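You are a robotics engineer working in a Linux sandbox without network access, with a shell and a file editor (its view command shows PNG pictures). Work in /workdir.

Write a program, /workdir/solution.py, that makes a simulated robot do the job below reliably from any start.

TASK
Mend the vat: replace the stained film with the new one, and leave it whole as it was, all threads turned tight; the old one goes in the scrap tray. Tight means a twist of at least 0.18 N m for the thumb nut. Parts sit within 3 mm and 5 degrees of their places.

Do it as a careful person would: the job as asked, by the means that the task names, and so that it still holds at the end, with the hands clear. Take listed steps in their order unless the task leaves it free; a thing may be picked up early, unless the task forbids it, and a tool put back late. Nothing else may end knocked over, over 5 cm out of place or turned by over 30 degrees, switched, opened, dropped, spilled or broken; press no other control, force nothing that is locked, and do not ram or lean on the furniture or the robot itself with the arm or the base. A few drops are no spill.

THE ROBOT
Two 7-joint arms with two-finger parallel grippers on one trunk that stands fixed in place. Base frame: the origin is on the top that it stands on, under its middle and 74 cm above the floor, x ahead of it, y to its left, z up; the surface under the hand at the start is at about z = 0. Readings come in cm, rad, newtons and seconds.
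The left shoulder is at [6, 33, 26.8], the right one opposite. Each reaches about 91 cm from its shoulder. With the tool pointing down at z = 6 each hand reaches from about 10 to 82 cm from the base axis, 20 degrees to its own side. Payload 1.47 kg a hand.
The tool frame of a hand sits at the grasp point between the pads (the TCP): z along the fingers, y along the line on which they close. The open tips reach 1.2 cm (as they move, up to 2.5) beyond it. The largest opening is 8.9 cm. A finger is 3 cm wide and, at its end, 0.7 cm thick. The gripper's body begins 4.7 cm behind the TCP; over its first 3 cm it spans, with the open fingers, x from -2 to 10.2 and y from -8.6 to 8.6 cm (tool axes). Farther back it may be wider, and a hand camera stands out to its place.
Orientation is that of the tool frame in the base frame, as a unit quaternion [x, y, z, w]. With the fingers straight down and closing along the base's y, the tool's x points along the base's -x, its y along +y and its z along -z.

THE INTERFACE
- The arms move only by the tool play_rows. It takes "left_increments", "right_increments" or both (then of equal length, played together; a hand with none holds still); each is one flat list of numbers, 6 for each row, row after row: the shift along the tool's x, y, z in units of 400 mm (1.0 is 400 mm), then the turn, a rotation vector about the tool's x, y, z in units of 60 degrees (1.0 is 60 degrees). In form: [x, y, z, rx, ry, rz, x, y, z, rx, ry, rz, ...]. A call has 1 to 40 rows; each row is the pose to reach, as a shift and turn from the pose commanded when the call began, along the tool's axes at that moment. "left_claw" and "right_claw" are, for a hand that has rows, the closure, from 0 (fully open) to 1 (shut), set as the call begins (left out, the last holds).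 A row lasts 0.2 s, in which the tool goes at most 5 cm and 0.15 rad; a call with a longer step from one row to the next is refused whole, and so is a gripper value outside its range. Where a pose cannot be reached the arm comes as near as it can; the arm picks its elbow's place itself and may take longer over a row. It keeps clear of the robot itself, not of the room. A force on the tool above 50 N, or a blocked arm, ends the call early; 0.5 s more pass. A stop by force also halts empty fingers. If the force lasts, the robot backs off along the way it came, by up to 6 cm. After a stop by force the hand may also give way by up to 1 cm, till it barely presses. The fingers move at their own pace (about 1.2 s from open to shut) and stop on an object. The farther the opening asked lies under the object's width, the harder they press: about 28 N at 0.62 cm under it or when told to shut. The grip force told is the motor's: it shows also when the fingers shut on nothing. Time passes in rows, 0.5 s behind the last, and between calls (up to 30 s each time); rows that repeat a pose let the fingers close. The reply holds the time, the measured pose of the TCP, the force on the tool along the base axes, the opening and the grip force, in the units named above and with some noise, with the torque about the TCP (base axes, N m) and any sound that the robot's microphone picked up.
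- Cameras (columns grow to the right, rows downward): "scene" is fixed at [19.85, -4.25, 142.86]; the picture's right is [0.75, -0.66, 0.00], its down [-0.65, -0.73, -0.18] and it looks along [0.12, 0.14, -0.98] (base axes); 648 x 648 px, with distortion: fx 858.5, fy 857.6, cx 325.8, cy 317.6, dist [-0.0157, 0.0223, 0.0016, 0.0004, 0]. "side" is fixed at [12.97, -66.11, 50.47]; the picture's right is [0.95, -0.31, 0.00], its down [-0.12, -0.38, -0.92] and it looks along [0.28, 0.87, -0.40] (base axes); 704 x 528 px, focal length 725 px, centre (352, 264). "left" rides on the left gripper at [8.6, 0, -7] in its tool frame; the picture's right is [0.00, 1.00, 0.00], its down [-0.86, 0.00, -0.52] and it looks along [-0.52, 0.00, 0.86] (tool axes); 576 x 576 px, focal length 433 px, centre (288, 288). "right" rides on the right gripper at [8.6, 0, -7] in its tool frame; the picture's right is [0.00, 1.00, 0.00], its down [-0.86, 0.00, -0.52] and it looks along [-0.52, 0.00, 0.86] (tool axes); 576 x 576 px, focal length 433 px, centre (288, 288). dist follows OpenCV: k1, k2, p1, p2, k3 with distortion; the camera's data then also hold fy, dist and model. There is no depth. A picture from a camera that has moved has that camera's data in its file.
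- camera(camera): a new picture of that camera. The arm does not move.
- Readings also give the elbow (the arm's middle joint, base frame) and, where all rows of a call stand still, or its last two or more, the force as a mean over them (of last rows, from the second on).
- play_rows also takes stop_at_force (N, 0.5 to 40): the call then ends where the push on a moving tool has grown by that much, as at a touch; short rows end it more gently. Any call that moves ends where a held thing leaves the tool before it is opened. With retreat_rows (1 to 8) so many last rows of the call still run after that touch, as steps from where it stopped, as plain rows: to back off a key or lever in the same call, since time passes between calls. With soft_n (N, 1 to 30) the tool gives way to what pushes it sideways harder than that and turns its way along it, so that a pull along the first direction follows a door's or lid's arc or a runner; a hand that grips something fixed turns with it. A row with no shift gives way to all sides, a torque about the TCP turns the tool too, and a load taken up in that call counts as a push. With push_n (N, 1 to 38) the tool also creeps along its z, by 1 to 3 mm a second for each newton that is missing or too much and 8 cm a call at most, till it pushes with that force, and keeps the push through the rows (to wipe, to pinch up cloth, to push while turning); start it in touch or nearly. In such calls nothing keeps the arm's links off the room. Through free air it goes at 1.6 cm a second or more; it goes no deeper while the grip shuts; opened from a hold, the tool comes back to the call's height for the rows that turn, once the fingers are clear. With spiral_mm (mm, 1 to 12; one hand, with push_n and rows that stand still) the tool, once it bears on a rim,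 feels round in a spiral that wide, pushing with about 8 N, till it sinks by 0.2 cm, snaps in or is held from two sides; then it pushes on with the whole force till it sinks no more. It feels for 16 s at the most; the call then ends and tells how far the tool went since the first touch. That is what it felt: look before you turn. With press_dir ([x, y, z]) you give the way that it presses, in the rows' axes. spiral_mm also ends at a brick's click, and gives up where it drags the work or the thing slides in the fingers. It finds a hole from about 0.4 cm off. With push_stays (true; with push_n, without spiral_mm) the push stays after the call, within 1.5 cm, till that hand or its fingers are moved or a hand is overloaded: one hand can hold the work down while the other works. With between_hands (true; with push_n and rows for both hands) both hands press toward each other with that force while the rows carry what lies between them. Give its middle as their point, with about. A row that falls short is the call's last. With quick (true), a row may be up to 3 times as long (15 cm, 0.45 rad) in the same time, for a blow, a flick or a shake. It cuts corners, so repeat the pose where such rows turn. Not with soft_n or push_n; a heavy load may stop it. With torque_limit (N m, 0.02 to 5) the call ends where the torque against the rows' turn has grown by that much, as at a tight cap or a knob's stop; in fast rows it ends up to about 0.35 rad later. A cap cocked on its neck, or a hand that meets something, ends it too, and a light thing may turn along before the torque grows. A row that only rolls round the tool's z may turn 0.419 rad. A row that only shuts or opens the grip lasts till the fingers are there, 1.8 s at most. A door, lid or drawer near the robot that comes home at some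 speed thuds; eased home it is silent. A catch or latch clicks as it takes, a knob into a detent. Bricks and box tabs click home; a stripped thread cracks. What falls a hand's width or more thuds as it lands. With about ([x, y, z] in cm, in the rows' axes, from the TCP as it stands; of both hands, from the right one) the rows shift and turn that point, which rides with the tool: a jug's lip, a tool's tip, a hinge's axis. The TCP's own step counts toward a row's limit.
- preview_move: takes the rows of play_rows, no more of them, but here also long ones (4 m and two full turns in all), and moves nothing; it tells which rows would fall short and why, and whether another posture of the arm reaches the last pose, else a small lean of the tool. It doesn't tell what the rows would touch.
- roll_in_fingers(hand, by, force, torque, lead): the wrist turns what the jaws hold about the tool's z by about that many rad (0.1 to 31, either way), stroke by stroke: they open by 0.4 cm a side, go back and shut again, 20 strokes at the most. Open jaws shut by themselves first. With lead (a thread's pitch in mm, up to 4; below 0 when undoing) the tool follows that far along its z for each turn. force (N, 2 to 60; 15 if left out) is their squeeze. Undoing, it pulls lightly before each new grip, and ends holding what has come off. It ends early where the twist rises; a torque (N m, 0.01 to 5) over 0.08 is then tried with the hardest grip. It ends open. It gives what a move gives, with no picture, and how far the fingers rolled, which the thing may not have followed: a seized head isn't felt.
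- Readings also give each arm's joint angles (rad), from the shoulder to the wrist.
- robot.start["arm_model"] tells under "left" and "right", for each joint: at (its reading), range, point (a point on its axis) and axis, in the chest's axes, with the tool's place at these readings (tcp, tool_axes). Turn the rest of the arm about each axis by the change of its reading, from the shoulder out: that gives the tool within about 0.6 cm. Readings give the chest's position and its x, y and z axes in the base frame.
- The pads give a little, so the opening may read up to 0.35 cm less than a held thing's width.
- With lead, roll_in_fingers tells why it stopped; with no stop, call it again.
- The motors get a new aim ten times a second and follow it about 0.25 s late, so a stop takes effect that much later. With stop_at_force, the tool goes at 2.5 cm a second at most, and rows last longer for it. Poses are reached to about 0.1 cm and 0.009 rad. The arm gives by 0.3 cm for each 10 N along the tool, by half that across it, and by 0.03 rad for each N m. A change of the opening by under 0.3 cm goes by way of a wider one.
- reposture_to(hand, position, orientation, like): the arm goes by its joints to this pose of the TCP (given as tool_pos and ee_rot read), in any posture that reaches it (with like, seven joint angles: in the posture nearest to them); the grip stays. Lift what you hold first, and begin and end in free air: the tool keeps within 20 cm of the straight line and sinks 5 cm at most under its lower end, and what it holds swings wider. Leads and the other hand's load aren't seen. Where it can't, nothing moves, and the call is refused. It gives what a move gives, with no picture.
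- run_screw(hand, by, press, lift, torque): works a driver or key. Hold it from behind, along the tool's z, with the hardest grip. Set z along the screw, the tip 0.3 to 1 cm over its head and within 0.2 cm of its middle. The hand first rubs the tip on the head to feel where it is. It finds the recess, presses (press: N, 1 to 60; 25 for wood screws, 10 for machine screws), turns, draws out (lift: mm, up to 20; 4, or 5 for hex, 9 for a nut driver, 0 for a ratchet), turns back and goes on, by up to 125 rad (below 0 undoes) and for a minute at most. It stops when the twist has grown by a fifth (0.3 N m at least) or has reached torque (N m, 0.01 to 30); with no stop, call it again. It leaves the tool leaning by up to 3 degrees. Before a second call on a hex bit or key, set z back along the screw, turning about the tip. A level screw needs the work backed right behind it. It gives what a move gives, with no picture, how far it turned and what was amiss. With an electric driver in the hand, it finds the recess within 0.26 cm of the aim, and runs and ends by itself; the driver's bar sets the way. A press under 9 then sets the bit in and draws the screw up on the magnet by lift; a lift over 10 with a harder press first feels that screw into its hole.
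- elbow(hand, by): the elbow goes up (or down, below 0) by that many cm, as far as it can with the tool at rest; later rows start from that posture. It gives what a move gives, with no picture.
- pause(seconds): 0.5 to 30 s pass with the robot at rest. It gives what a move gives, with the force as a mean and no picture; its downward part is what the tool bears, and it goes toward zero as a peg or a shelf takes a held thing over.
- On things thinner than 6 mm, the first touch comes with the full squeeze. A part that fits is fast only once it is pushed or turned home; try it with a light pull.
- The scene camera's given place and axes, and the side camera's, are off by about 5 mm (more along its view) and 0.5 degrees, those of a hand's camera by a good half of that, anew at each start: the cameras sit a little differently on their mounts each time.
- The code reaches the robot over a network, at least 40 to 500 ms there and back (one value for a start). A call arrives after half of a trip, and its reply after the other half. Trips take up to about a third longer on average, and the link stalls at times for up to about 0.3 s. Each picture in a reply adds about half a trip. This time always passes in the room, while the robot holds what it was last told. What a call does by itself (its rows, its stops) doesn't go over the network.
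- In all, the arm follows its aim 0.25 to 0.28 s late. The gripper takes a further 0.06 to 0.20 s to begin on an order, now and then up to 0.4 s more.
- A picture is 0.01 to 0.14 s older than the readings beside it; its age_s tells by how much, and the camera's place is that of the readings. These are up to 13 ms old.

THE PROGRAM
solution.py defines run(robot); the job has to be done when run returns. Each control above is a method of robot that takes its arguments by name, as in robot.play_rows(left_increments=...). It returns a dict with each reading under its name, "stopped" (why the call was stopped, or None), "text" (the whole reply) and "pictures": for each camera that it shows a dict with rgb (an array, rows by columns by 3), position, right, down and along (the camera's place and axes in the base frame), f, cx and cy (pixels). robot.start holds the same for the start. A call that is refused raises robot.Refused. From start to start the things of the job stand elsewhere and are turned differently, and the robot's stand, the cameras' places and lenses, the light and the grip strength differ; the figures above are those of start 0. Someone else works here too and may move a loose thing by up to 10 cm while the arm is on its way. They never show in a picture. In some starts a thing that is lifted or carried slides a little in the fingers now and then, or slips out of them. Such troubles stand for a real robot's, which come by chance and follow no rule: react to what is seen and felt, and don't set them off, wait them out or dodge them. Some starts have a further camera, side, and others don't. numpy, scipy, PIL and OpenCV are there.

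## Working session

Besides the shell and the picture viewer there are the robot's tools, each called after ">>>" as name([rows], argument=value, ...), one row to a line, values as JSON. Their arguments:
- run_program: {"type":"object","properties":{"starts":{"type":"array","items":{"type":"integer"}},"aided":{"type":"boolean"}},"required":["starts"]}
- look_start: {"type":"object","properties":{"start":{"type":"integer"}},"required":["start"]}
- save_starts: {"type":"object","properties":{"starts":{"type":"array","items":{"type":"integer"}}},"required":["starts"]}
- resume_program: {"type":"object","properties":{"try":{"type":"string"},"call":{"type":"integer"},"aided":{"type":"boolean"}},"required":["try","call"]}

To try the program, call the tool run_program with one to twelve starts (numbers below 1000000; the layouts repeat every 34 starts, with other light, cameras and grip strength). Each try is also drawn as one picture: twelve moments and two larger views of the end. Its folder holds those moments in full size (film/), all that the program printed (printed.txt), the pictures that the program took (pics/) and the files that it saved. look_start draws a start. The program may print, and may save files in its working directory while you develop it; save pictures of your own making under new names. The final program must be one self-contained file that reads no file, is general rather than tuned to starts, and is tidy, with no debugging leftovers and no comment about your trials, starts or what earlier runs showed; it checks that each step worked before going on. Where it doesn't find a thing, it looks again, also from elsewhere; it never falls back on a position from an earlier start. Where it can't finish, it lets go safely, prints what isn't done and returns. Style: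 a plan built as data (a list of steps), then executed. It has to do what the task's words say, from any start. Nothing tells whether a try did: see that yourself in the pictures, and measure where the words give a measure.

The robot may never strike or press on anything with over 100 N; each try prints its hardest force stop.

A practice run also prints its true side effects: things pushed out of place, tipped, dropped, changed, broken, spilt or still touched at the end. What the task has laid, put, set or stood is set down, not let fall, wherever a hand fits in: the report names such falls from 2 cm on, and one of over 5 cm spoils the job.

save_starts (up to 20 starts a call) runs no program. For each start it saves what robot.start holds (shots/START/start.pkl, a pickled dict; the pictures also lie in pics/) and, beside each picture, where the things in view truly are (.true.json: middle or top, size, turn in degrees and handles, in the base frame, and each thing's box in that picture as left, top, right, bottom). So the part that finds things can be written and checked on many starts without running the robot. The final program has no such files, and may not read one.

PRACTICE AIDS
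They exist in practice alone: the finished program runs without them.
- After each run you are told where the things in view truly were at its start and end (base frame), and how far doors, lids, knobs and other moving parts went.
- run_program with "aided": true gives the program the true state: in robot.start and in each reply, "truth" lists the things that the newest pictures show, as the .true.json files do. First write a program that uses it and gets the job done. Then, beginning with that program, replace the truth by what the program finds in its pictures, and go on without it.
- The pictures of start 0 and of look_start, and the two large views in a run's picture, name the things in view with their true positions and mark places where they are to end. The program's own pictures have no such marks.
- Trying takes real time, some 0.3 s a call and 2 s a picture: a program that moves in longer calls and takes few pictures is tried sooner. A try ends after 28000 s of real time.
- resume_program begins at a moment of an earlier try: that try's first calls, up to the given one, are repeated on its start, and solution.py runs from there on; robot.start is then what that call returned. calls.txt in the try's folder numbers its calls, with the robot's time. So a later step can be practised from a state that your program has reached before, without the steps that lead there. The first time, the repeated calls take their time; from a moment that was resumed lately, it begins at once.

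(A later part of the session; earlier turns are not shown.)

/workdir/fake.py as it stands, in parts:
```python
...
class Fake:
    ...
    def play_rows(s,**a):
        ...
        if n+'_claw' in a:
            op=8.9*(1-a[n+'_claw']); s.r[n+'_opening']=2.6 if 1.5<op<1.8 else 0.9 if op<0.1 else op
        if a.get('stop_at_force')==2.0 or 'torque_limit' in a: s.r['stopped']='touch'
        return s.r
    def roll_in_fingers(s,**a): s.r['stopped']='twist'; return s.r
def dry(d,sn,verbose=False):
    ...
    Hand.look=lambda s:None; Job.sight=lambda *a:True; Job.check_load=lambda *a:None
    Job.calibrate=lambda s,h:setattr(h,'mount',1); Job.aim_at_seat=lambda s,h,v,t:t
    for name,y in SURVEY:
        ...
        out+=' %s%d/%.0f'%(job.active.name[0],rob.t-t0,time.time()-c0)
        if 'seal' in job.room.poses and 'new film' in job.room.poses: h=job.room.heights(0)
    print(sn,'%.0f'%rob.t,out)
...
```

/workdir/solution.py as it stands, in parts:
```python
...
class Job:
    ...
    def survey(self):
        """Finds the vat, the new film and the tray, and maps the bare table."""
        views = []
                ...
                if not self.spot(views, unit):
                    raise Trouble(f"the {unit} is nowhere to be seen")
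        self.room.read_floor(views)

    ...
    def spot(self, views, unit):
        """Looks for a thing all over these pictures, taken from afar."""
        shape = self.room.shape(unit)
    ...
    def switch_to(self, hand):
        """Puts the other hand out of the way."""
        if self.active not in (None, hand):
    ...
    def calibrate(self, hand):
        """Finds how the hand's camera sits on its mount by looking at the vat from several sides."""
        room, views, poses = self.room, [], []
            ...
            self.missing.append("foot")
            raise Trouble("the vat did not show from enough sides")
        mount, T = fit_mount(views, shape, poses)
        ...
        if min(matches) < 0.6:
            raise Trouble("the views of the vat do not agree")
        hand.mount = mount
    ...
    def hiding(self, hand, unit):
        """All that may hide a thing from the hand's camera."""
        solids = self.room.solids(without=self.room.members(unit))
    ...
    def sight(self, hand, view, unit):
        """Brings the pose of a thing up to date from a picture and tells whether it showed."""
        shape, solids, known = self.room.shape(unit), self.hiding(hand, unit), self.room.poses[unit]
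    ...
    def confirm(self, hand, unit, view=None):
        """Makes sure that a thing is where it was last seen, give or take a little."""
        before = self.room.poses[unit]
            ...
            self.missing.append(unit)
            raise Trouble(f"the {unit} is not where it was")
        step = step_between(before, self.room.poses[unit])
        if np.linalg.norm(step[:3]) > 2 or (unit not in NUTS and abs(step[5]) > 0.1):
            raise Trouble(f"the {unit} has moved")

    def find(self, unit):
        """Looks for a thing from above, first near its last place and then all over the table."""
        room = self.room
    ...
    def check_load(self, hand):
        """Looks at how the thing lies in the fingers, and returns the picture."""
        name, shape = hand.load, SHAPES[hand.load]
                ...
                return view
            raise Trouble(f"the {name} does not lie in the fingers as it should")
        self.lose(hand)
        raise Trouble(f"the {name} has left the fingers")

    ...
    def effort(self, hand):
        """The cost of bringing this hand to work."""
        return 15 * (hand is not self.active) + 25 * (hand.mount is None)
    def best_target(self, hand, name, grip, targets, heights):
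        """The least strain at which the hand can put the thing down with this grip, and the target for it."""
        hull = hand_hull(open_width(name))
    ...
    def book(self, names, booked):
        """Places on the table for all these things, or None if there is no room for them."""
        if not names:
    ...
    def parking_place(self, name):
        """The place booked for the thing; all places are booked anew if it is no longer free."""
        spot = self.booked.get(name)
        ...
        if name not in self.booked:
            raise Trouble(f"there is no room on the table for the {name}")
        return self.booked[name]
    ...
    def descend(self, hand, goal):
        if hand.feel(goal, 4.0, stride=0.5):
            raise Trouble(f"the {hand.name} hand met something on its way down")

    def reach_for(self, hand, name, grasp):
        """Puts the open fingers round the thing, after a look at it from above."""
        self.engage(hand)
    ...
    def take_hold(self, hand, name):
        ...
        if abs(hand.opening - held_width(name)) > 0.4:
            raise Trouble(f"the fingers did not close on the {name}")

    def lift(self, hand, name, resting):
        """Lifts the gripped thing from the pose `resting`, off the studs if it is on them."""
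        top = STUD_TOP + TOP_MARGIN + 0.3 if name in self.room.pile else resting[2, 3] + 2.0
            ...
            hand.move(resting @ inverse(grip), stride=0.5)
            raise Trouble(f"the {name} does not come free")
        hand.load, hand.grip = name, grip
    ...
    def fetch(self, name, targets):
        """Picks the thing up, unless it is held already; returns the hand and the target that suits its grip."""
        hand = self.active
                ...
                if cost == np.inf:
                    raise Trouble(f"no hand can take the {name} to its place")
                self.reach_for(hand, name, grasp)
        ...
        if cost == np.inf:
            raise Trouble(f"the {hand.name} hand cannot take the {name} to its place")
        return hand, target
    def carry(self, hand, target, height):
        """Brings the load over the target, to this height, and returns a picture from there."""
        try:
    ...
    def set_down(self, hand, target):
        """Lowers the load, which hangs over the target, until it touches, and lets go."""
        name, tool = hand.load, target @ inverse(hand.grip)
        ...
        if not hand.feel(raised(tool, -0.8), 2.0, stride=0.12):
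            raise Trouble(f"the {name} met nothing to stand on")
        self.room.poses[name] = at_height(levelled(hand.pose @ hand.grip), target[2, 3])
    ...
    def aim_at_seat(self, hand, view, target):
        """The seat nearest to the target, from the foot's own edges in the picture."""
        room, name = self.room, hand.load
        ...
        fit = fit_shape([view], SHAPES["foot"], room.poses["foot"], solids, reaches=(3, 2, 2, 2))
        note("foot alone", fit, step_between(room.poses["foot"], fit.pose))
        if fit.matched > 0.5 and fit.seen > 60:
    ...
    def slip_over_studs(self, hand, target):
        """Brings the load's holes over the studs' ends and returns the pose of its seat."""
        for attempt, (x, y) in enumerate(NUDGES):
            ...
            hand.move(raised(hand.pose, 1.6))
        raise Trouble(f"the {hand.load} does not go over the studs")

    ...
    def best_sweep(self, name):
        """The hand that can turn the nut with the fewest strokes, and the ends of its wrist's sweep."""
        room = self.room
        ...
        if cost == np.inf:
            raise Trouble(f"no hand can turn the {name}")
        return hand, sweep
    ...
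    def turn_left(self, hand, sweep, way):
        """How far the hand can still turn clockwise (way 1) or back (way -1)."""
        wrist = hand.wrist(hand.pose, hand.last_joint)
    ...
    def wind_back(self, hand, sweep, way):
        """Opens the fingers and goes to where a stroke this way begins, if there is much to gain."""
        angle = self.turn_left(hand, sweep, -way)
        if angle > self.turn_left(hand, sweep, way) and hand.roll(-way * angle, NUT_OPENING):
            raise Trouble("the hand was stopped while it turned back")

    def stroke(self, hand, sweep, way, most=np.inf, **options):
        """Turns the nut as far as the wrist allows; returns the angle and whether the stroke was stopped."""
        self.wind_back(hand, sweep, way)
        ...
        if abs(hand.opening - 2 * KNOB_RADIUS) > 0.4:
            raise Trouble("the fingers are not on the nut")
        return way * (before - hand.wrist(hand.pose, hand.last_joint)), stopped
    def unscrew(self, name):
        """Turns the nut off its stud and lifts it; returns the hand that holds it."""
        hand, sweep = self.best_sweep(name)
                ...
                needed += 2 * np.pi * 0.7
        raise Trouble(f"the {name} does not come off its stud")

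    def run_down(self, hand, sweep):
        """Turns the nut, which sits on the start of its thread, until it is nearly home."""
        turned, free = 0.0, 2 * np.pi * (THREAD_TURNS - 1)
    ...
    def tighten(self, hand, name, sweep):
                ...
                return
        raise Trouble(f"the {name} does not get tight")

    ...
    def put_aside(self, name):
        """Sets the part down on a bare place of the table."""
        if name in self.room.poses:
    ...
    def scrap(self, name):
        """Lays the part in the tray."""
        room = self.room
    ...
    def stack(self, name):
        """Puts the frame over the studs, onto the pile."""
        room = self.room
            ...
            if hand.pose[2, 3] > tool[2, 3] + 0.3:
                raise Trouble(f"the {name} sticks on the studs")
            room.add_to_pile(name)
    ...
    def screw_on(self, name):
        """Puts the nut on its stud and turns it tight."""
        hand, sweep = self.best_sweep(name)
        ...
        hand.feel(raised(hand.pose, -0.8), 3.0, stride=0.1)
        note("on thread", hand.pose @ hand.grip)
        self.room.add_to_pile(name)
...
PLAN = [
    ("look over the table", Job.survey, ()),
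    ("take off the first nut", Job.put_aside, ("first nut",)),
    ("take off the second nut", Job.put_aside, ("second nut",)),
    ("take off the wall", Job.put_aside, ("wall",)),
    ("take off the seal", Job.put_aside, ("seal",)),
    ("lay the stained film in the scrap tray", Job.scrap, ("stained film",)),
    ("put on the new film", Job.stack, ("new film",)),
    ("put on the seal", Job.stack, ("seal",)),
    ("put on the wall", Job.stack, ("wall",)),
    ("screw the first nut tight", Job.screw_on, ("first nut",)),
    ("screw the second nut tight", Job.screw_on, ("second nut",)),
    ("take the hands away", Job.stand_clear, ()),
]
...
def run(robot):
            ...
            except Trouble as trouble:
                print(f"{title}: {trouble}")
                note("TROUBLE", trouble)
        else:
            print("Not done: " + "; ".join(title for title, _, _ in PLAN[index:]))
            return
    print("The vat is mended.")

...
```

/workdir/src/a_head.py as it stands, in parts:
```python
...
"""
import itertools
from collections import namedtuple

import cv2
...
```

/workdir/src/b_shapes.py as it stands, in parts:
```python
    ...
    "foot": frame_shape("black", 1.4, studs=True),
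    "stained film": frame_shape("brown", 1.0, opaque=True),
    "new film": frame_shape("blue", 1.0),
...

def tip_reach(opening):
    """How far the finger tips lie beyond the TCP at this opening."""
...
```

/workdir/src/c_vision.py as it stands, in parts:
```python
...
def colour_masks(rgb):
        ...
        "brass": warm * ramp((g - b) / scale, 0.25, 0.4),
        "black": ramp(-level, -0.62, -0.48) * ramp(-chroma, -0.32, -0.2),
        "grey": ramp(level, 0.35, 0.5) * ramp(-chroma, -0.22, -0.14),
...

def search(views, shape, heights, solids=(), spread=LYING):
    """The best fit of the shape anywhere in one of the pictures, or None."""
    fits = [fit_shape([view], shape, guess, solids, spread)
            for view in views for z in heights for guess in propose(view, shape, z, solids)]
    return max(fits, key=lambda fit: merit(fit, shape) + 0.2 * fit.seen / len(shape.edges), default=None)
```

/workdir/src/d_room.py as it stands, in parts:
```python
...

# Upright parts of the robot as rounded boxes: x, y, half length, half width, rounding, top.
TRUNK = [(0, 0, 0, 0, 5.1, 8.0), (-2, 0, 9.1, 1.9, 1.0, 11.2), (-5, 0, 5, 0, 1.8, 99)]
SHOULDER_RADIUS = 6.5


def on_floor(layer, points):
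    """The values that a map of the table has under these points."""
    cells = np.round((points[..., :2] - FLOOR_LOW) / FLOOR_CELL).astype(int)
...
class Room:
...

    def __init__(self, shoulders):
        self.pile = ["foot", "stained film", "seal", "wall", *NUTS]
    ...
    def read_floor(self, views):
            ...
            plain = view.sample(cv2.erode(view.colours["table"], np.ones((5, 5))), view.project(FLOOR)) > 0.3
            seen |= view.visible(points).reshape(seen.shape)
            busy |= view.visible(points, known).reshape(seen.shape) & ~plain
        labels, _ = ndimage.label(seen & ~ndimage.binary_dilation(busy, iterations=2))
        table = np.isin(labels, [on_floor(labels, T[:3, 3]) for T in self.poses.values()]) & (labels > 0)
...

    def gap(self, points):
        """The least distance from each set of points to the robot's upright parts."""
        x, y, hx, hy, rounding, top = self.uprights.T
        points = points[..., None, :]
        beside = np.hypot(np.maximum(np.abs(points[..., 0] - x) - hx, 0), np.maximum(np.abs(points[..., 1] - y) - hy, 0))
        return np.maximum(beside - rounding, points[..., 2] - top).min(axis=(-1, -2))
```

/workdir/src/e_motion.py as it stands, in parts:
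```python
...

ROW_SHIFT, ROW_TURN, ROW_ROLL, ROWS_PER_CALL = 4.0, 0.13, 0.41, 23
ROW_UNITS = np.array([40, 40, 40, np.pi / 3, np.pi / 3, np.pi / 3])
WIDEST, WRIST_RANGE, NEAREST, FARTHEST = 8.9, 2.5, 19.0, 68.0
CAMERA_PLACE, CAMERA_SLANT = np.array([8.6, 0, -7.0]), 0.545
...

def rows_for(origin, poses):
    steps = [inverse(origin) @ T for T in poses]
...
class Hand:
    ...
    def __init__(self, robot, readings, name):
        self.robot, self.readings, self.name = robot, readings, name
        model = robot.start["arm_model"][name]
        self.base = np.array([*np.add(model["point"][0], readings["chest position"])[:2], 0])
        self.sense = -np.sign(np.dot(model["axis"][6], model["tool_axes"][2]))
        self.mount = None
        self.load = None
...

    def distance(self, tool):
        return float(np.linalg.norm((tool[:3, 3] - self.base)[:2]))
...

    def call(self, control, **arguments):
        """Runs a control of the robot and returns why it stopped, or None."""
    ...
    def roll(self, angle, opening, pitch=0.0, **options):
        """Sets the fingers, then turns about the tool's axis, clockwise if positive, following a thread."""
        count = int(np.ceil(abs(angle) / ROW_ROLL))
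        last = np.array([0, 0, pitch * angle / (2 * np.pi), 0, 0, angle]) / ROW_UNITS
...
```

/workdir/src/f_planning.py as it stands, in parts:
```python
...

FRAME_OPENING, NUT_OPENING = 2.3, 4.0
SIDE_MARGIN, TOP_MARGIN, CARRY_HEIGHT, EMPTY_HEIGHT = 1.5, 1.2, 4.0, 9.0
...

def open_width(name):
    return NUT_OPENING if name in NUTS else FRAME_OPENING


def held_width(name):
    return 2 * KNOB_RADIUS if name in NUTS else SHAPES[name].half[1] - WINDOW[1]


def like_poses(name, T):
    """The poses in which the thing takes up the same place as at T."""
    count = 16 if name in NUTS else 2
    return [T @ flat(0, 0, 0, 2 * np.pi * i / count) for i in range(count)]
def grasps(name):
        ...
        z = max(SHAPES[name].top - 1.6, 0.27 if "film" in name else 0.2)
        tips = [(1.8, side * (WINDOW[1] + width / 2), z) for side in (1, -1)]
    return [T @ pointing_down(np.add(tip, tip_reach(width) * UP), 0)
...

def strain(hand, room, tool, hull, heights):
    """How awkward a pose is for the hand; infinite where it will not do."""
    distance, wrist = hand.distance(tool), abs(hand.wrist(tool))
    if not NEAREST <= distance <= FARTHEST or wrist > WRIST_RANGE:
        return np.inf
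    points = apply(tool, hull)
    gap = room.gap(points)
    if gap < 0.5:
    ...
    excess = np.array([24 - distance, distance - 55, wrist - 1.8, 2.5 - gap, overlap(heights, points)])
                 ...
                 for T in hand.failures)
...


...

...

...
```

View /workdir/v/a.jpg

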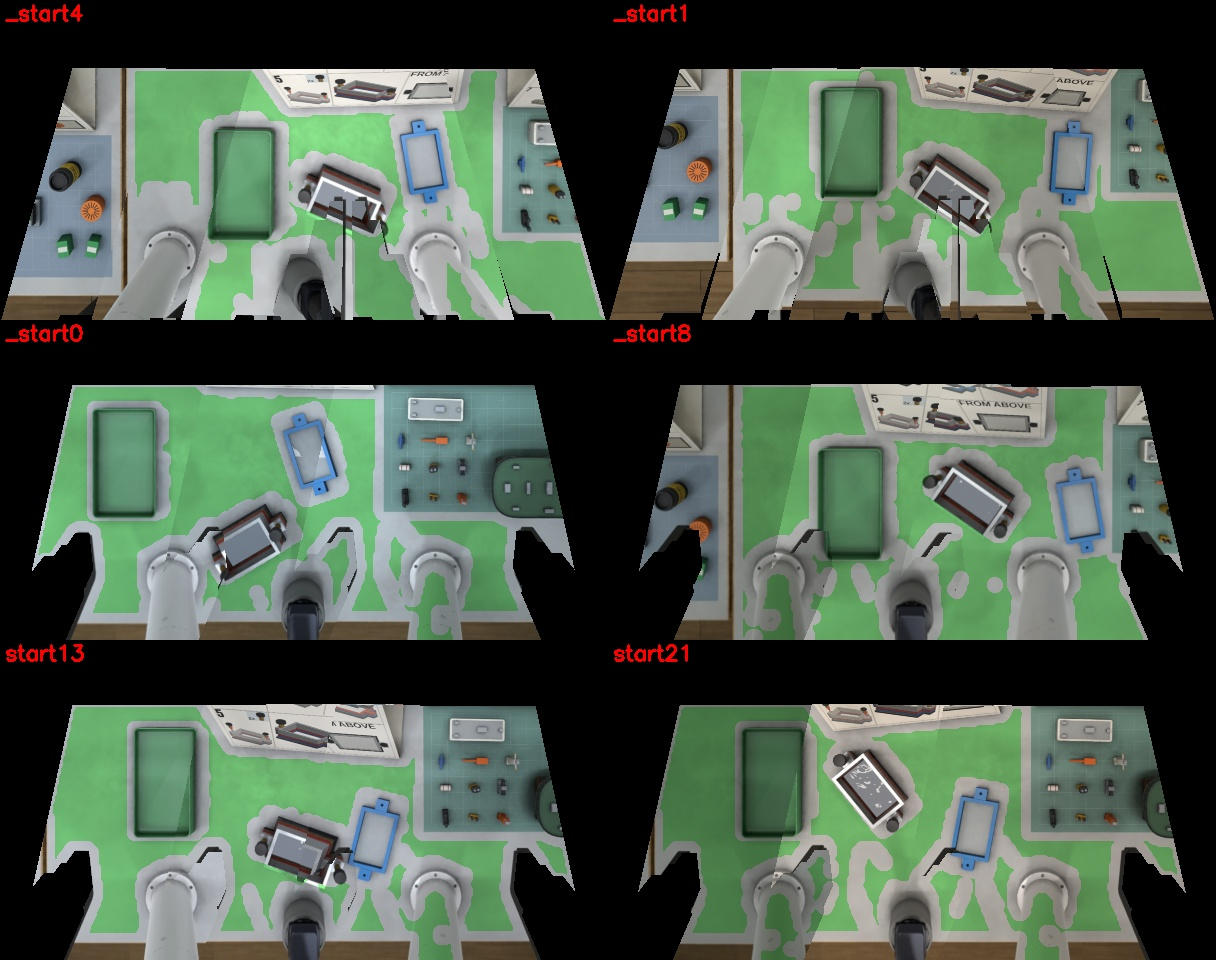

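```bash
cd /workdir && cat > t11.py <<'E'
import summ,pickle,numpy as np
for s in range(34):
    th=summ.truth(s); d={n:t for (n,c),t in th.items()}; f=d['vat foot']; c=np.array(f['centre'][:2]); a=np.radians(f['yaw']); u=np.array([np.cos(a),np.sin(a)])
    st=pickle.load(open(f'shots/{s}/start.pkl','rb')); B=[np.add(st['arm_model'][n]['point'][0],st['chest position'])[:2] for n in('left','right')]
    o='%2d vat %5.1f %5.1f %4d |'%(s,*c,f['yaw'])
    for k in (1,-1):
        p=c+9*k*u; o+=' nut %5.1f %5.1f L%4.1f R%4.1f P%4.1f |'%(*p,np.linalg.norm(p-B[0]),np.linalg.norm(p-B[1]),np.linalg.norm(p))
    n=d['new film']; p=np.array(n['centre'][:2]); o+=' film %5.1f %5.1f %4d R%4.1f'%(*p,n['yaw'],np.linalg.norm(p-B[1]))
    if 'scrap tray' in d: p=np.array(d['scrap tray']['centre'][:2]); o+=' | tray %5.1f %5.1f L%4.1f'%(*p,np.linalg.norm(p-B[0]))
    print(o)
E
python3 t11.py
```

```text
 0 vat  15.3  13.7  -59 | nut  19.9   6.0 L30.4 R41.4 P20.8 | nut  10.7  21.4 L12.5 R54.6 P23.9 | film  36.1  -1.7   18 R43.4 | tray  34.6  44.5 L30.8
 1 vat  22.6 -10.2 -124 | nut  17.6 -17.7 L52.0 R19.2 P24.9 | nut  27.6  -2.7 L41.8 R37.2 P27.8 | film  29.3 -40.0   -4 R24.3 | tray  34.6  14.5 L34.1
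 2 vat  15.9 -15.1  -41 | nut  22.7 -21.0 L56.5 R20.6 P30.9 | nut   9.1  -9.2 L42.3 R24.0 P12.9 | film  34.4 -38.8   14 R29.0 | tray  34.6  14.5 L34.1
 3 vat  20.8 -14.5 -110 | nut  17.7 -23.0 L57.2 R15.4 P29.0 | nut  23.9  -6.0 L42.9 R32.4 P24.6 | film  33.7 -43.0   11 R29.5 | tray  34.6   9.5 L37.0
 4 vat  21.2 -10.2 -113 | nut  17.7 -18.5 L52.8 R18.6 P25.6 | nut  24.7  -1.9 L39.6 R36.3 P24.8 | film  29.8 -30.2   10 R24.0 | tray  24.6  14.5 L26.3
 5 vat  31.8   1.9 -110 | nut  28.7  -6.6 L45.6 R34.8 P29.5 | nut  34.9  10.4 L36.7 R52.1 P36.4 | film  21.8 -18.9  -14 R21.2 | tray  34.6  24.5 L29.8
 6 vat  16.1  -6.0  -73 | nut  18.7 -14.6 L49.3 R22.4 P23.8 | nut  13.5   2.6 L31.3 R36.4 P13.7 | film  38.6 -31.4   11 R32.6 | tray  34.6  19.5 L31.6
 7 vat  21.2  -7.4  -83 | nut  22.3 -16.3 L52.0 R23.3 P27.6 | nut  20.1   1.5 L34.5 R37.3 P20.2 | film  24.0 -36.9    9 R18.4 | tray  34.6  14.5 L34.1
 8 vat  26.0 -16.6 -125 | nut  20.8 -24.0 L58.9 R17.4 P31.8 | nut  31.2  -9.2 L49.2 R34.6 P32.5 | film  22.4 -42.1   10 R18.8 | tray  24.6  14.5 L26.2
 9 vat  18.9 -10.9  -78 | nut  20.8 -19.7 L54.7 R19.9 P28.6 | nut  17.0  -2.1 L36.8 R32.8 P17.2 | film  31.8 -22.1   29 R28.0 | tray  34.6  24.5 L29.8
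10 vat  22.0 -17.7 -115 | nut  18.2 -25.9 L60.1 R14.1 P31.6 | nut  25.8  -9.5 L46.9 R30.7 P27.5 | film  34.0 -39.6   12 R28.8 | tray  34.6  14.5 L34.1
11 vat  21.3  -6.9 -143 | nut  14.1 -12.3 L46.1 R22.2 P18.7 | nut  28.5  -1.5 L41.2 R38.7 P28.5 | film  24.9 -34.5   -1 R19.0 | tray  34.6  14.5 L34.1
12 vat  23.7  -9.4  -50 | nut  29.5 -16.3 L54.6 R28.8 P33.7 | nut  17.9  -2.5 L37.5 R32.7 P18.1 | film  39.5 -41.1   -4 R34.5 | tray  34.6  14.5 L34.1
13 vat  18.2   0.6 -110 | nut  15.1  -7.9 L41.9 R26.7 P17.0 | nut  21.3   9.1 L28.4 R44.7 P23.1 | film  20.0 -17.5  -14 R20.9 | tray  34.6  34.5 L28.7
14 vat  31.1 -17.7 -113 | nut  27.6 -26.0 L62.8 R22.7 P37.9 | nut  34.6  -9.4 L51.2 R37.1 P35.9 | film  25.8 -33.1  -19 R19.8 | tray  34.6   9.5 L37.0
15 vat  18.3 -15.2 -112 | nut  14.9 -23.5 L57.3 R13.0 P27.9 | nut  21.7  -6.9 L42.8 R30.5 P22.7 | film  23.9 -28.8   27 R18.4 | tray  34.6  24.5 L29.8
16 vat  14.4  -8.7  -93 | nut  13.9 -17.7 L51.3 R17.2 P22.5 | nut  14.9   0.3 L33.9 R34.4 P14.9 | film  25.8 -29.8  -11 R20.1 | tray  34.6  19.5 L31.6
17 vat  21.6 -10.1  -51 | nut  27.3 -17.1 L54.4 R26.6 P32.2 | nut  15.9  -3.1 L37.5 R31.5 P16.2 | film  39.1 -36.4   -5 R33.3 | tray  34.6  14.5 L34.1
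18 vat  21.6 -17.4  -71 | nut  24.5 -25.9 L61.7 R19.8 P35.7 | nut  18.7  -8.9 L43.8 R27.2 P20.7 | film  38.9 -33.2   -5 R32.9
19 vat  30.9 -20.1  -77 | nut  32.9 -28.9 L67.5 R27.2 P43.8 | nut  28.9 -11.3 L49.9 R31.5 P31.0 | film  38.3 -41.8  -20 R33.5 | tray  34.6  14.5 L34.1
20 vat  29.1 -20.1 -121 | nut  24.5 -27.8 L63.6 R19.2 P37.0 | nut  33.7 -12.4 L53.2 R34.5 P35.9 | film  22.2 -41.9    7 R18.5
21 vat  33.2   9.5 -141 | nut  26.2   3.8 L35.5 R42.0 P26.5 | nut  40.2  15.2 L38.5 R59.1 P43.0 | film  22.7 -16.1  -10 R23.7 | tray  34.6  34.5 L28.6
22 vat  18.4 -10.9  -76 | nut  20.6 -19.6 L54.6 R19.8 P28.4 | nut  16.2  -2.2 L36.6 R32.5 P16.4 | film  23.4 -37.5  -13 R18.0 | tray  29.6  14.5 L30.0
23 vat  23.6 -10.6 -134 | nut  17.3 -17.1 L51.3 R19.6 P24.3 | nut  29.9  -4.1 L44.1 R37.5 P30.1 | film  23.3 -25.9  -20 R18.7 | tray  34.6  14.5 L34.0
24 vat  18.7  -8.8  -43 | nut  25.3 -14.9 L51.7 R26.4 P29.4 | nut  12.1  -2.7 L36.2 R30.9 P12.4 | film  39.4 -38.3    6 R33.8 | tray  34.6  19.5 L31.6
25 vat  16.5 -10.3  -67 | nut  20.0 -18.6 L53.5 R20.1 P27.3 | nut  13.0  -2.0 L35.7 R31.7 P13.1 | film  31.7 -34.4   12 R25.7 | tray  34.6  14.5 L34.1
26 vat  17.2 -10.6  -16 | nut  25.9 -13.1 L50.2 R28.1 P29.0 | nut   8.5  -8.1 L41.2 R25.0 P11.8 | film  37.9 -10.1   22 R39.3 | tray  38.6  13.7 L37.9
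27 vat  20.4 -14.4  -64 | nut  24.3 -22.5 L58.5 R21.2 P33.1 | nut  16.5  -6.3 L40.7 R28.7 P17.6 | film  25.5 -30.9   11 R19.6 | tray  34.6  14.5 L34.1
28 vat  30.3 -19.8  -64 | nut  34.2 -27.9 L67.1 R28.7 P44.2 | nut  26.4 -11.7 L49.1 R29.5 P28.8 | film  36.6 -34.1   17 R30.6 | tray  34.6  14.5 L34.1
29 vat  30.7  -3.4  -66 | nut  34.4 -11.6 L52.9 R35.5 P36.3 | nut  27.0   4.8 L35.2 R43.3 P27.5 | film  35.3 -27.9    0 R29.8 | tray  34.6  24.5 L29.8
30 vat  20.3 -14.7 -122 | nut  15.5 -22.3 L56.2 R14.3 P27.2 | nut  25.1  -7.1 L44.4 R32.2 P26.0 | film  27.2 -43.7   17 R23.7 | tray  29.6   9.5 L33.3
31 vat  16.5 -13.0  -36 | nut  23.8 -18.3 L54.3 R23.1 P30.0 | nut   9.2  -7.7 L40.8 R25.5 P12.0 | film  36.6 -40.6   11 R31.5 | tray  34.6  14.5 L34.1
32 vat  34.0  -8.3  -82 | nut  35.3 -17.2 L58.1 R33.2 P39.2 | nut  32.7   0.6 L42.0 R43.0 P32.8 | film  37.0 -33.1  -16 R31.0 | tray  34.6  19.5 L31.6
33 vat  15.6 -10.6 -119 | nut  11.2 -18.5 L51.7 R15.4 P21.6 | nut  20.0  -2.7 L38.4 R33.3 P20.1 | film  24.0 -32.1   -8 R18.0 | tray  34.6  14.5 L34.1
```

```bash
cd /workdir && cat > t12.py <<'E'
from dev import *
def vals(v,pts,solids):
    image = cv2.GaussianBlur(v.rgb.astype(np.float32), (0, 0), 0.8)
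    pixels = image[::4, ::4].reshape(-1, 3)
    plain = pixels[(np.ptp(pixels, axis=1) < 0.3 * pixels.max(axis=1)) & (pixels.min(axis=1) > 60)]
    table = np.median(plain if len(plain) > 200 else pixels, axis=0) + 1
    pts=pts[v.visible(pts,solids)]
    if len(pts)<5: return None
    c=v.sample(image/table,v.project(pts)[None])[0]; return np.median(c,axis=0),table
for d,n,u in [('runs/011_start1',34,'foot'),('runs/011_start32',33,'foot'),('runs/011_start32',37,'foot'),('runs/011_start32',13,'first nut'),('runs/011_start32',18,'second nut'),('runs/011_start32',14,'first nut'),('runs/011_start1',13,'first nut'),('runs/011_start4',13,'first nut'),('runs/011_start1',31,'foot'),('runs/011_start1',29,'foot')]:
    o=load(d,n); v=vw(d,n,o['mount']); 
    if u not in o['poses']: continue
    T=o['poses'][u]; S=SHAPES[u]
    for col,pts in S.skins:
        r=vals(v,apply(T,pts),[(T,S.boxes)]); sh=v.shades(col,apply(T,pts),[(T,S.boxes)])
        if r: print(d[-7:],n,u,col,len(sh),'%.2f'%sh.mean(),r[0],r[1].round())
E
python3 t12.py
```

```text
_start1 34 foot black 58 0.25 [0.323 0.562 0.574] [146. 146. 140.]
_start1 34 foot black 32 0.28 [0.293 0.383 0.412] [146. 146. 140.]
start32 33 foot black 61 0.02 [0.853 0.762 0.608] [145. 145. 138.]
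start32 33 foot black 32 0.77 [0.471 0.474 0.474] [145. 145. 138.]
start32 37 foot black 37 1.00 [0.353 0.363 0.39 ] [173. 174. 166.]
start32 37 foot black 29 0.98 [0.352 0.351 0.353] [173. 174. 166.]
start32 13 first nut black 24 1.00 [0.375 0.376 0.38 ] [153. 152. 144.]
start32 13 first nut brass 9 0.05 [0.379 0.315 0.24 ] [153. 152. 144.]
start32 18 second nut black 24 1.00 [0.381 0.379 0.383] [150. 149. 141.]
start32 18 second nut brass 9 0.05 [0.317 0.291 0.229] [150. 149. 141.]
start32 14 first nut black 24 0.99 [0.452 0.448 0.451] [164. 164. 155.]
_start1 13 first nut black 24 1.00 [0.392 0.393 0.396] [153. 150. 144.]
_start1 13 first nut brass 12 0.00 [0.274 0.269 0.257] [153. 150. 144.]
_start4 13 first nut black 24 1.00 [0.393 0.398 0.406] [150. 150. 152.]
_start4 13 first nut brass 12 0.00 [0.287 0.285 0.273] [150. 150. 152.]
_start1 31 foot black 18 0.94 [0.382 0.387 0.403] [137. 135. 130.]
_start1 31 foot black 5 1.00 [0.106 0.114 0.118] [137. 135. 130.]
_start1 29 foot black 13 0.73 [0.51  0.496 0.482] [126. 129. 131.]
```

```bash
cd /workdir && cat >> t10.py <<'E'
if len(sys.argv)==2:
    a=[]
    for v in vs:
        im=v.rgb[:,:,::-1].copy(); im[v.colours['table']<0.3]=im[v.colours['table']<0.3]*0.5+(0,0,120); a.append(im)
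    a=cv2.resize(np.hstack(a),(1216,304),interpolation=cv2.INTER_AREA)
    cv2.imwrite('v/a.jpg',np.vstack([np.hstack([ims[0],ims[0]*0]),a]))
E
python3 t10.py runs/011_start32
```

```text
(no output)
```

View /workdir/v/a.jpg

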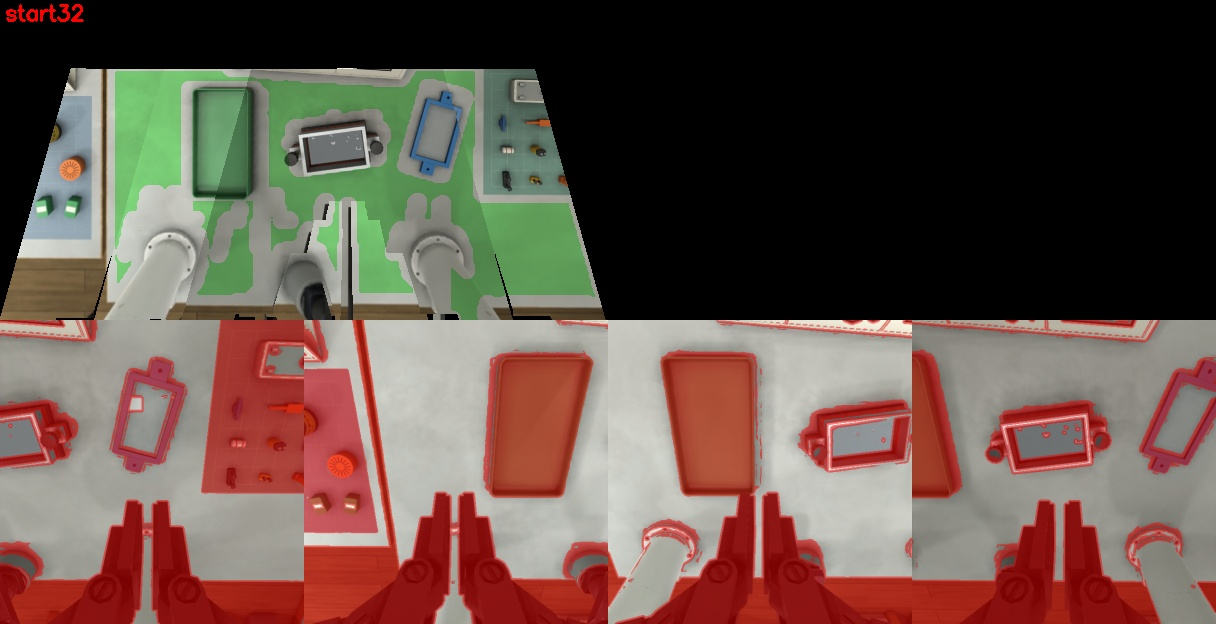

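```bash
cd /workdir && python3 - <<'P'
import re
def sub(f,a,b,n=1):
    s=open(f).read(); assert s.count(a)>=1,(f,a); open(f,'w').write(s.replace(a,b) if n==0 else s.replace(a,b,n))
sub('src/a_head.py','import itertools\n','import itertools\nimport re\n')
sub('src/c_vision.py','"black": ramp(-level, -0.62, -0.48)','"black": ramp(-level, -0.68, -0.55)')
sub('src/c_vision.py','''def search(views, shape, heights, solids=(), spread=LYING):
    """The best fit of the shape anywhere in one of the pictures, or None."""
    fits = [fit_shape([view], shape, guess, solids, spread)
            for view in views for z in heights for guess in propose(view, shape, z, solids)]
''','''def search(views, shape, heights, solids=(), spread=LYING, allowed=lambda T: True):
    """The best fit of the shape at any allowed pose in one of the pictures, or None."""
    fits = [fit_shape([view], shape, guess, solids, spread)
            for view in views for z in heights for guess in propose(view, shape, z, solids) if allowed(guess)]
''')
# room
s=open('src/d_room.py').read()
s=re.sub(r'\n# Upright parts.*?SHOULDER_RADIUS = 6.5\n','',s,flags=re.S)
s=s[:s.index('\n    def gap(')]
s=s.replace('def __init__(self, shoulders):','def __init__(self):')
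s=re.sub(r'        self.uprights = .*\n','',s)
s=s.replace('''            seen |= view.visible(points).reshape(seen.shape)
            busy |= view.visible(points, known).reshape(seen.shape) & ~plain
''','''            fingers = [(tool, boxes + (0, 0, 0, 0.7, 0.7, 0.7)) for tool, boxes in view.fingers]
            seen |= view.visible(points, fingers).reshape(seen.shape)
            busy |= view.visible(points, known + fingers).reshape(seen.shape) & ~plain
''')
open('src/d_room.py','w').write(s)
# motion
sub('src/e_motion.py','WIDEST, WRIST_RANGE, NEAREST, FARTHEST = 8.9, 2.5, 19.0, 68.0','WIDEST, WRIST_RANGE, FARTHEST = 8.9, 2.5, 68.0')
sub('src/e_motion.py','''0.545

''','''0.545

# Upright parts of the robot as rounded boxes: x, y, half length, half width, rounding, top.
TRUNK = [(0, 0, 0, 0, 5.1, 8.0), (-2, 0, 9.1, 1.9, 1.0, 11.2), (-5, 0, 5, 0, 1.8, 99)]
OWN_SHOULDER_RADIUS, OTHER_SHOULDER_RADIUS = 6.5, 11.0

''')
sub('src/e_motion.py','''def rows_for(''','''def nearest_reach(tool):
    """The least distance from its shoulder at which a hand can point down at this height."""
    return float(np.interp(tool[2, 3], [2, 4, 8, 12], [21.3, 20.6, 19.1, 17.0]))


def rows_for(''')
sub('src/e_motion.py','''        model = robot.start["arm_model"][name]
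        self.base = np.array([*np.add(model["point"][0], readings["chest position"])[:2], 0])
        self.sense = -np.sign(np.dot(model["axis"][6], model["tool_axes"][2]))
''','''        models = robot.start["arm_model"]
        shoulders = {side: np.add(models[side]["point"][0], readings["chest position"])[:2] for side in SIDES}
        self.base = np.array([*shoulders[name], 0])
        self.uprights = np.array(TRUNK + [(x, y, 0, 0, OWN_SHOULDER_RADIUS if side == name else OTHER_SHOULDER_RADIUS, 99)
                                          for side, (x, y) in shoulders.items()])
        self.sense = -np.sign(np.dot(models[name]["axis"][6], models[name]["tool_axes"][2]))
''')
sub('src/e_motion.py','ROW_SHIFT, ROW_TURN,','SIDES = ("right", "left")\nROW_SHIFT, ROW_TURN,')
sub('src/e_motion.py','''    def call(self,''','''    def gap(self, points):
        """The least distance from each set of points to the robot's upright parts."""
        x, y, hx, hy, rounding, top = self.uprights.T
        px, py, pz = np.moveaxis(points[..., None], -2, 0)
        beside = np.hypot(np.maximum(np.abs(px - x) - hx, 0), np.maximum(np.abs(py - y) - hy, 0))
        return np.maximum(beside - rounding, pz - top).min(axis=(-1, -2))

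    def in_reach(self, poses):
        """The share of the way through these poses that the arm can go, by the robot's own preview."""
        poses = poses[::-(1 + len(poses) // 30)][::-1]
        try:
            reply = self.robot.preview_move(**{f"{self.name}_increments": rows_for(self.pose, poses)})
        except self.robot.Refused:
            return 0.0
        short = re.search(r"short: row (\\d+)", reply["text"])
        note("preview", reply["text"][:300]) if short else None
        return (int(short.group(1)) - 1) / len(poses) if short else 1.0

    def call(self,''')
# planning
f='src/f_planning.py'
sub(f,'FRAME_OPENING, NUT_OPENING = 2.3, 4.0','NUT_OPENING = 4.0')
sub(f,'''def open_width(name):
    return NUT_OPENING if name in NUTS else FRAME_OPENING


def held_width(name):
    return 2 * KNOB_RADIUS if name in NUTS else SHAPES[name].half[1] - WINDOW[1]
''','''def held_width(name):
    return 2 * KNOB_RADIUS if name in NUTS else SHAPES[name].half[1] - WINDOW[1]


def open_width(name):
    return held_width(name) + 1.4
''')
sub(f,'''        tips = [(1.8, side * (WINDOW[1] + width / 2), z) for side in (1, -1)]''','''        offsets = (1.8, 3.2, 4.4) if name == "new film" else (1.8, 0.0)
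        tips = [(x, side * (WINDOW[1] + width / 2), z) for x in offsets for side in (1, -1)]''')
sub(f,'''def strain(hand, room, tool, hull, heights):''','''def strain(hand, tool, hull, heights):''')
sub(f,'''    if not NEAREST <= distance <= FARTHEST or''','''    if not nearest_reach(tool) <= distance <= FARTHEST or''')
sub(f,'room.gap(','hand.gap(',0)
sub(f,'''    failed = sum(np.linalg.norm((tool - T)[:2, 3]) < 2 and abs(wrap(side_of(tool) - side_of(T))) < 0.3
                 for T in hand.failures)
''','''    failed = sum(np.exp(-(np.linalg.norm((tool - T)[:2, 3]) / 3) ** 2 - (wrap(side_of(tool) - side_of(T)) / 0.6) ** 2)
                 for T in hand.failures)
''')
sub(f,'def free_sweep(hand, room, position','def free_sweep(hand, position')
sub(f,'def clear_way(hand, room, poses','def clear_way(hand, poses')
sub(f,'min(NEAREST + 2, distances[0]','min(21, distances[0]')
s=open(f).read()
s=s[:s.index('def travel(')]+'''def travel(hand, room, goal, opening=None):
    """Takes the hand and its load to the goal, clear of the things and of the robot itself."""
    opening = None if hand.load else opening
    hull = hand.hull(max(hand.opening, opening or 0))
    heights = np.maximum(room.heights(SIDE_MARGIN) + TOP_MARGIN, CARRY_HEIGHT if hand.load else EMPTY_HEIGHT)

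    def ways():
        direct = clear_way(hand, trace(hand, goal, None), hull, heights)
        if direct[1] == 0:
            yield direct[0]
        detours = [clear_way(hand, trace(hand, goal, stopover), hull, heights) for stopover in STOPOVERS]
        ranked = sorted(detours + [direct] * (direct[1] > 0), key=lambda way: len(way[0]) + 20 * way[1])
        yield from [way for way, fault in ranked[:9:3] if fault < np.inf]

    for way in ways():
        marks = [hand.pose, *way[int(way[0][2, 3] < hand.pose[2, 3] + 0.3):], goal]
        poses = [T for a, b in zip(marks, marks[1:]) for T in straight(a, b)]
        if hand.in_reach(poses) == 1:
            return hand.follow(poses, opening)
    hand.failures.append(goal)
    raise Trouble(f"there is no clear way for the {hand.name} hand")


def crowding(hands, T):
    """By how much the nuts of a vat at this pose are too near to the robot for a hand to turn them."""
    nuts = apply(T, [SEATS[name] for name in NUTS])[:, :2]
    limits = [(hand.base[:2], 20.0) for hand in hands] + [(np.zeros(2), 14.5)]
    return max(limit - np.linalg.norm(nuts - centre, axis=1).min() for centre, limit in limits)


def roomy_places(hands, room):
    """Poses that the vat can be slid to and worked on at, the best first."""
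    start, spare = room.poses["foot"], room.spare_room({}, without=room.pile)
    outline = SHAPES["foot"].hull
    ranked = []
    for x, y, turn in itertools.product(range(-8, 15), range(-14, 15), np.radians(range(-45, 46, 15))):
        step = np.array([x, y, 0, 0, 0, turn])
        goal = nudged(start, step)
        crowded = crowding(hands, goal)
        clear = on_floor(spare, apply(goal, outline)).min() if crowded < -0.5 else 0
        if clear >= 1.5:
            on_way = on_floor(spare, np.vstack([apply(nudged(start, k * step), outline) for k in (0.25, 0.5, 0.75)]))
            cost = np.hypot(x, y) + 10 * abs(turn) + 3 * max(crowded + 3, 0) + 3 * max(3.5 - clear, 0)
            ranked.append((cost + 200 * np.mean(on_way < 0.6), goal))
    return [goal for _, goal in sorted(ranked, key=lambda place: place[0])]
'''
open(f,'w').write(s)
P
cat > src/g_job.py <<'E'
# ---------------------------------------------------------------- the job

SURE, LIKELY, PLAUSIBLE = 0.75, 0.5, 0.33
SURVEY = (("right", -34), ("left", 34), ("left", 11), ("right", -11))
WIDER_SURVEY = (("right", -50), ("left", 50))
ROUGH = np.array([3, 3, 0.3, 1e-4, 1e-4, 0.3])
CALIBRATION = ((-2.1, 27, 0.2), (-1.05, 22, 0.55), (0.0, 34, 0.3), (1.05, 27, 0.0), (2.1, 25, 0.3))
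HELD_FRAME = np.array([0.5, 0.03, 0.3, 0.02, 0.1, 0.005])
HELD_NUT = np.array([0.2, 0.03, 0.02, 0.003, 0.02, 1e-4])
LOOK_HEIGHT = 9.0
THREAD_TURNS, FINAL_TWIST = 6.0, 0.36
NUDGES = [(0, 0), (0, 0), (0.07, 0), (-0.07, 0), (0, 0.07), (0, -0.07)]


def note(*words):
    pass


class Job:
    def __init__(self, robot):
        readings = dict(robot.start)
        self.hands = {name: Hand(robot, readings, name) for name in SIDES}
        self.room = Room()
        self.active = None
        self.home = None
        self.booked = {}
        self.doubted = []
        self.dropped = set()

    # ---- looking

    def survey_view(self, name, y):
        hand = self.hands[name]
        travel(hand, self.room, viewpoint((26, y, 0), 0, 48, 0.1), opening=0.5)
        return hand.look()

    def survey(self):
        """Finds the vat, the new film and the tray, and maps the bare table."""
        views = []
        for name, y in SURVEY:
            if abs(y) < 20:
                self.switch_to(self.hands[name])
            views.append(self.survey_view(name, y))
        for unit in ("foot", "new film", "tray"):
            if not self.spot(views, unit):
                views += self.more_views()
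                if not self.spot(views, unit):
                    raise Trouble(f"the {unit} is nowhere to be seen")
        self.room.read_floor(views)

    def more_views(self):
        views = []
        for name, y in WIDER_SURVEY:
            self.switch_to(self.hands[name])
            views.append(self.survey_view(name, y))
        return views

    def spot(self, views, unit):
        """Looks for a thing all over these pictures, taken from afar."""
        shape = self.room.shape(unit)
        fit = search(views, shape, [0], self.room.solids(without=self.room.members(unit)), ROUGH)
        note("spot", unit, fit)
        if fit is None or merit(fit, shape) < LIKELY:
            return False
        self.room.note(unit, at_height(fit.pose, 0))
        return True

    def switch_to(self, hand):
        """Puts the other hand out of the way."""
        if self.active not in (None, hand):
            self.rest(self.active)
        self.active = hand

    def rest(self, hand):
        side = np.sign(hand.base[1])
        travel(hand, self.room, pointing_down((22, 52 * side, 30), side))

    def engage(self, hand):
        self.switch_to(hand)
        if hand.mount is None:
            self.calibrate(hand)

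    def calibrate(self, hand):
        """Finds how the hand's camera sits on its mount by looking at the vat from several sides."""
        room, views, poses = self.room, [], []
        shape, solids = room.shape("foot"), room.solids(without=room.pile)
        hull, heights = hand_hull(NUT_OPENING), room.heights(SIDE_MARGIN)
        for wrist, distance, pitch in CALIBRATION[::1 if hand.last_joint < 0 else -1]:
            middle = apply(room.poses["foot"], (0, 0, 2))
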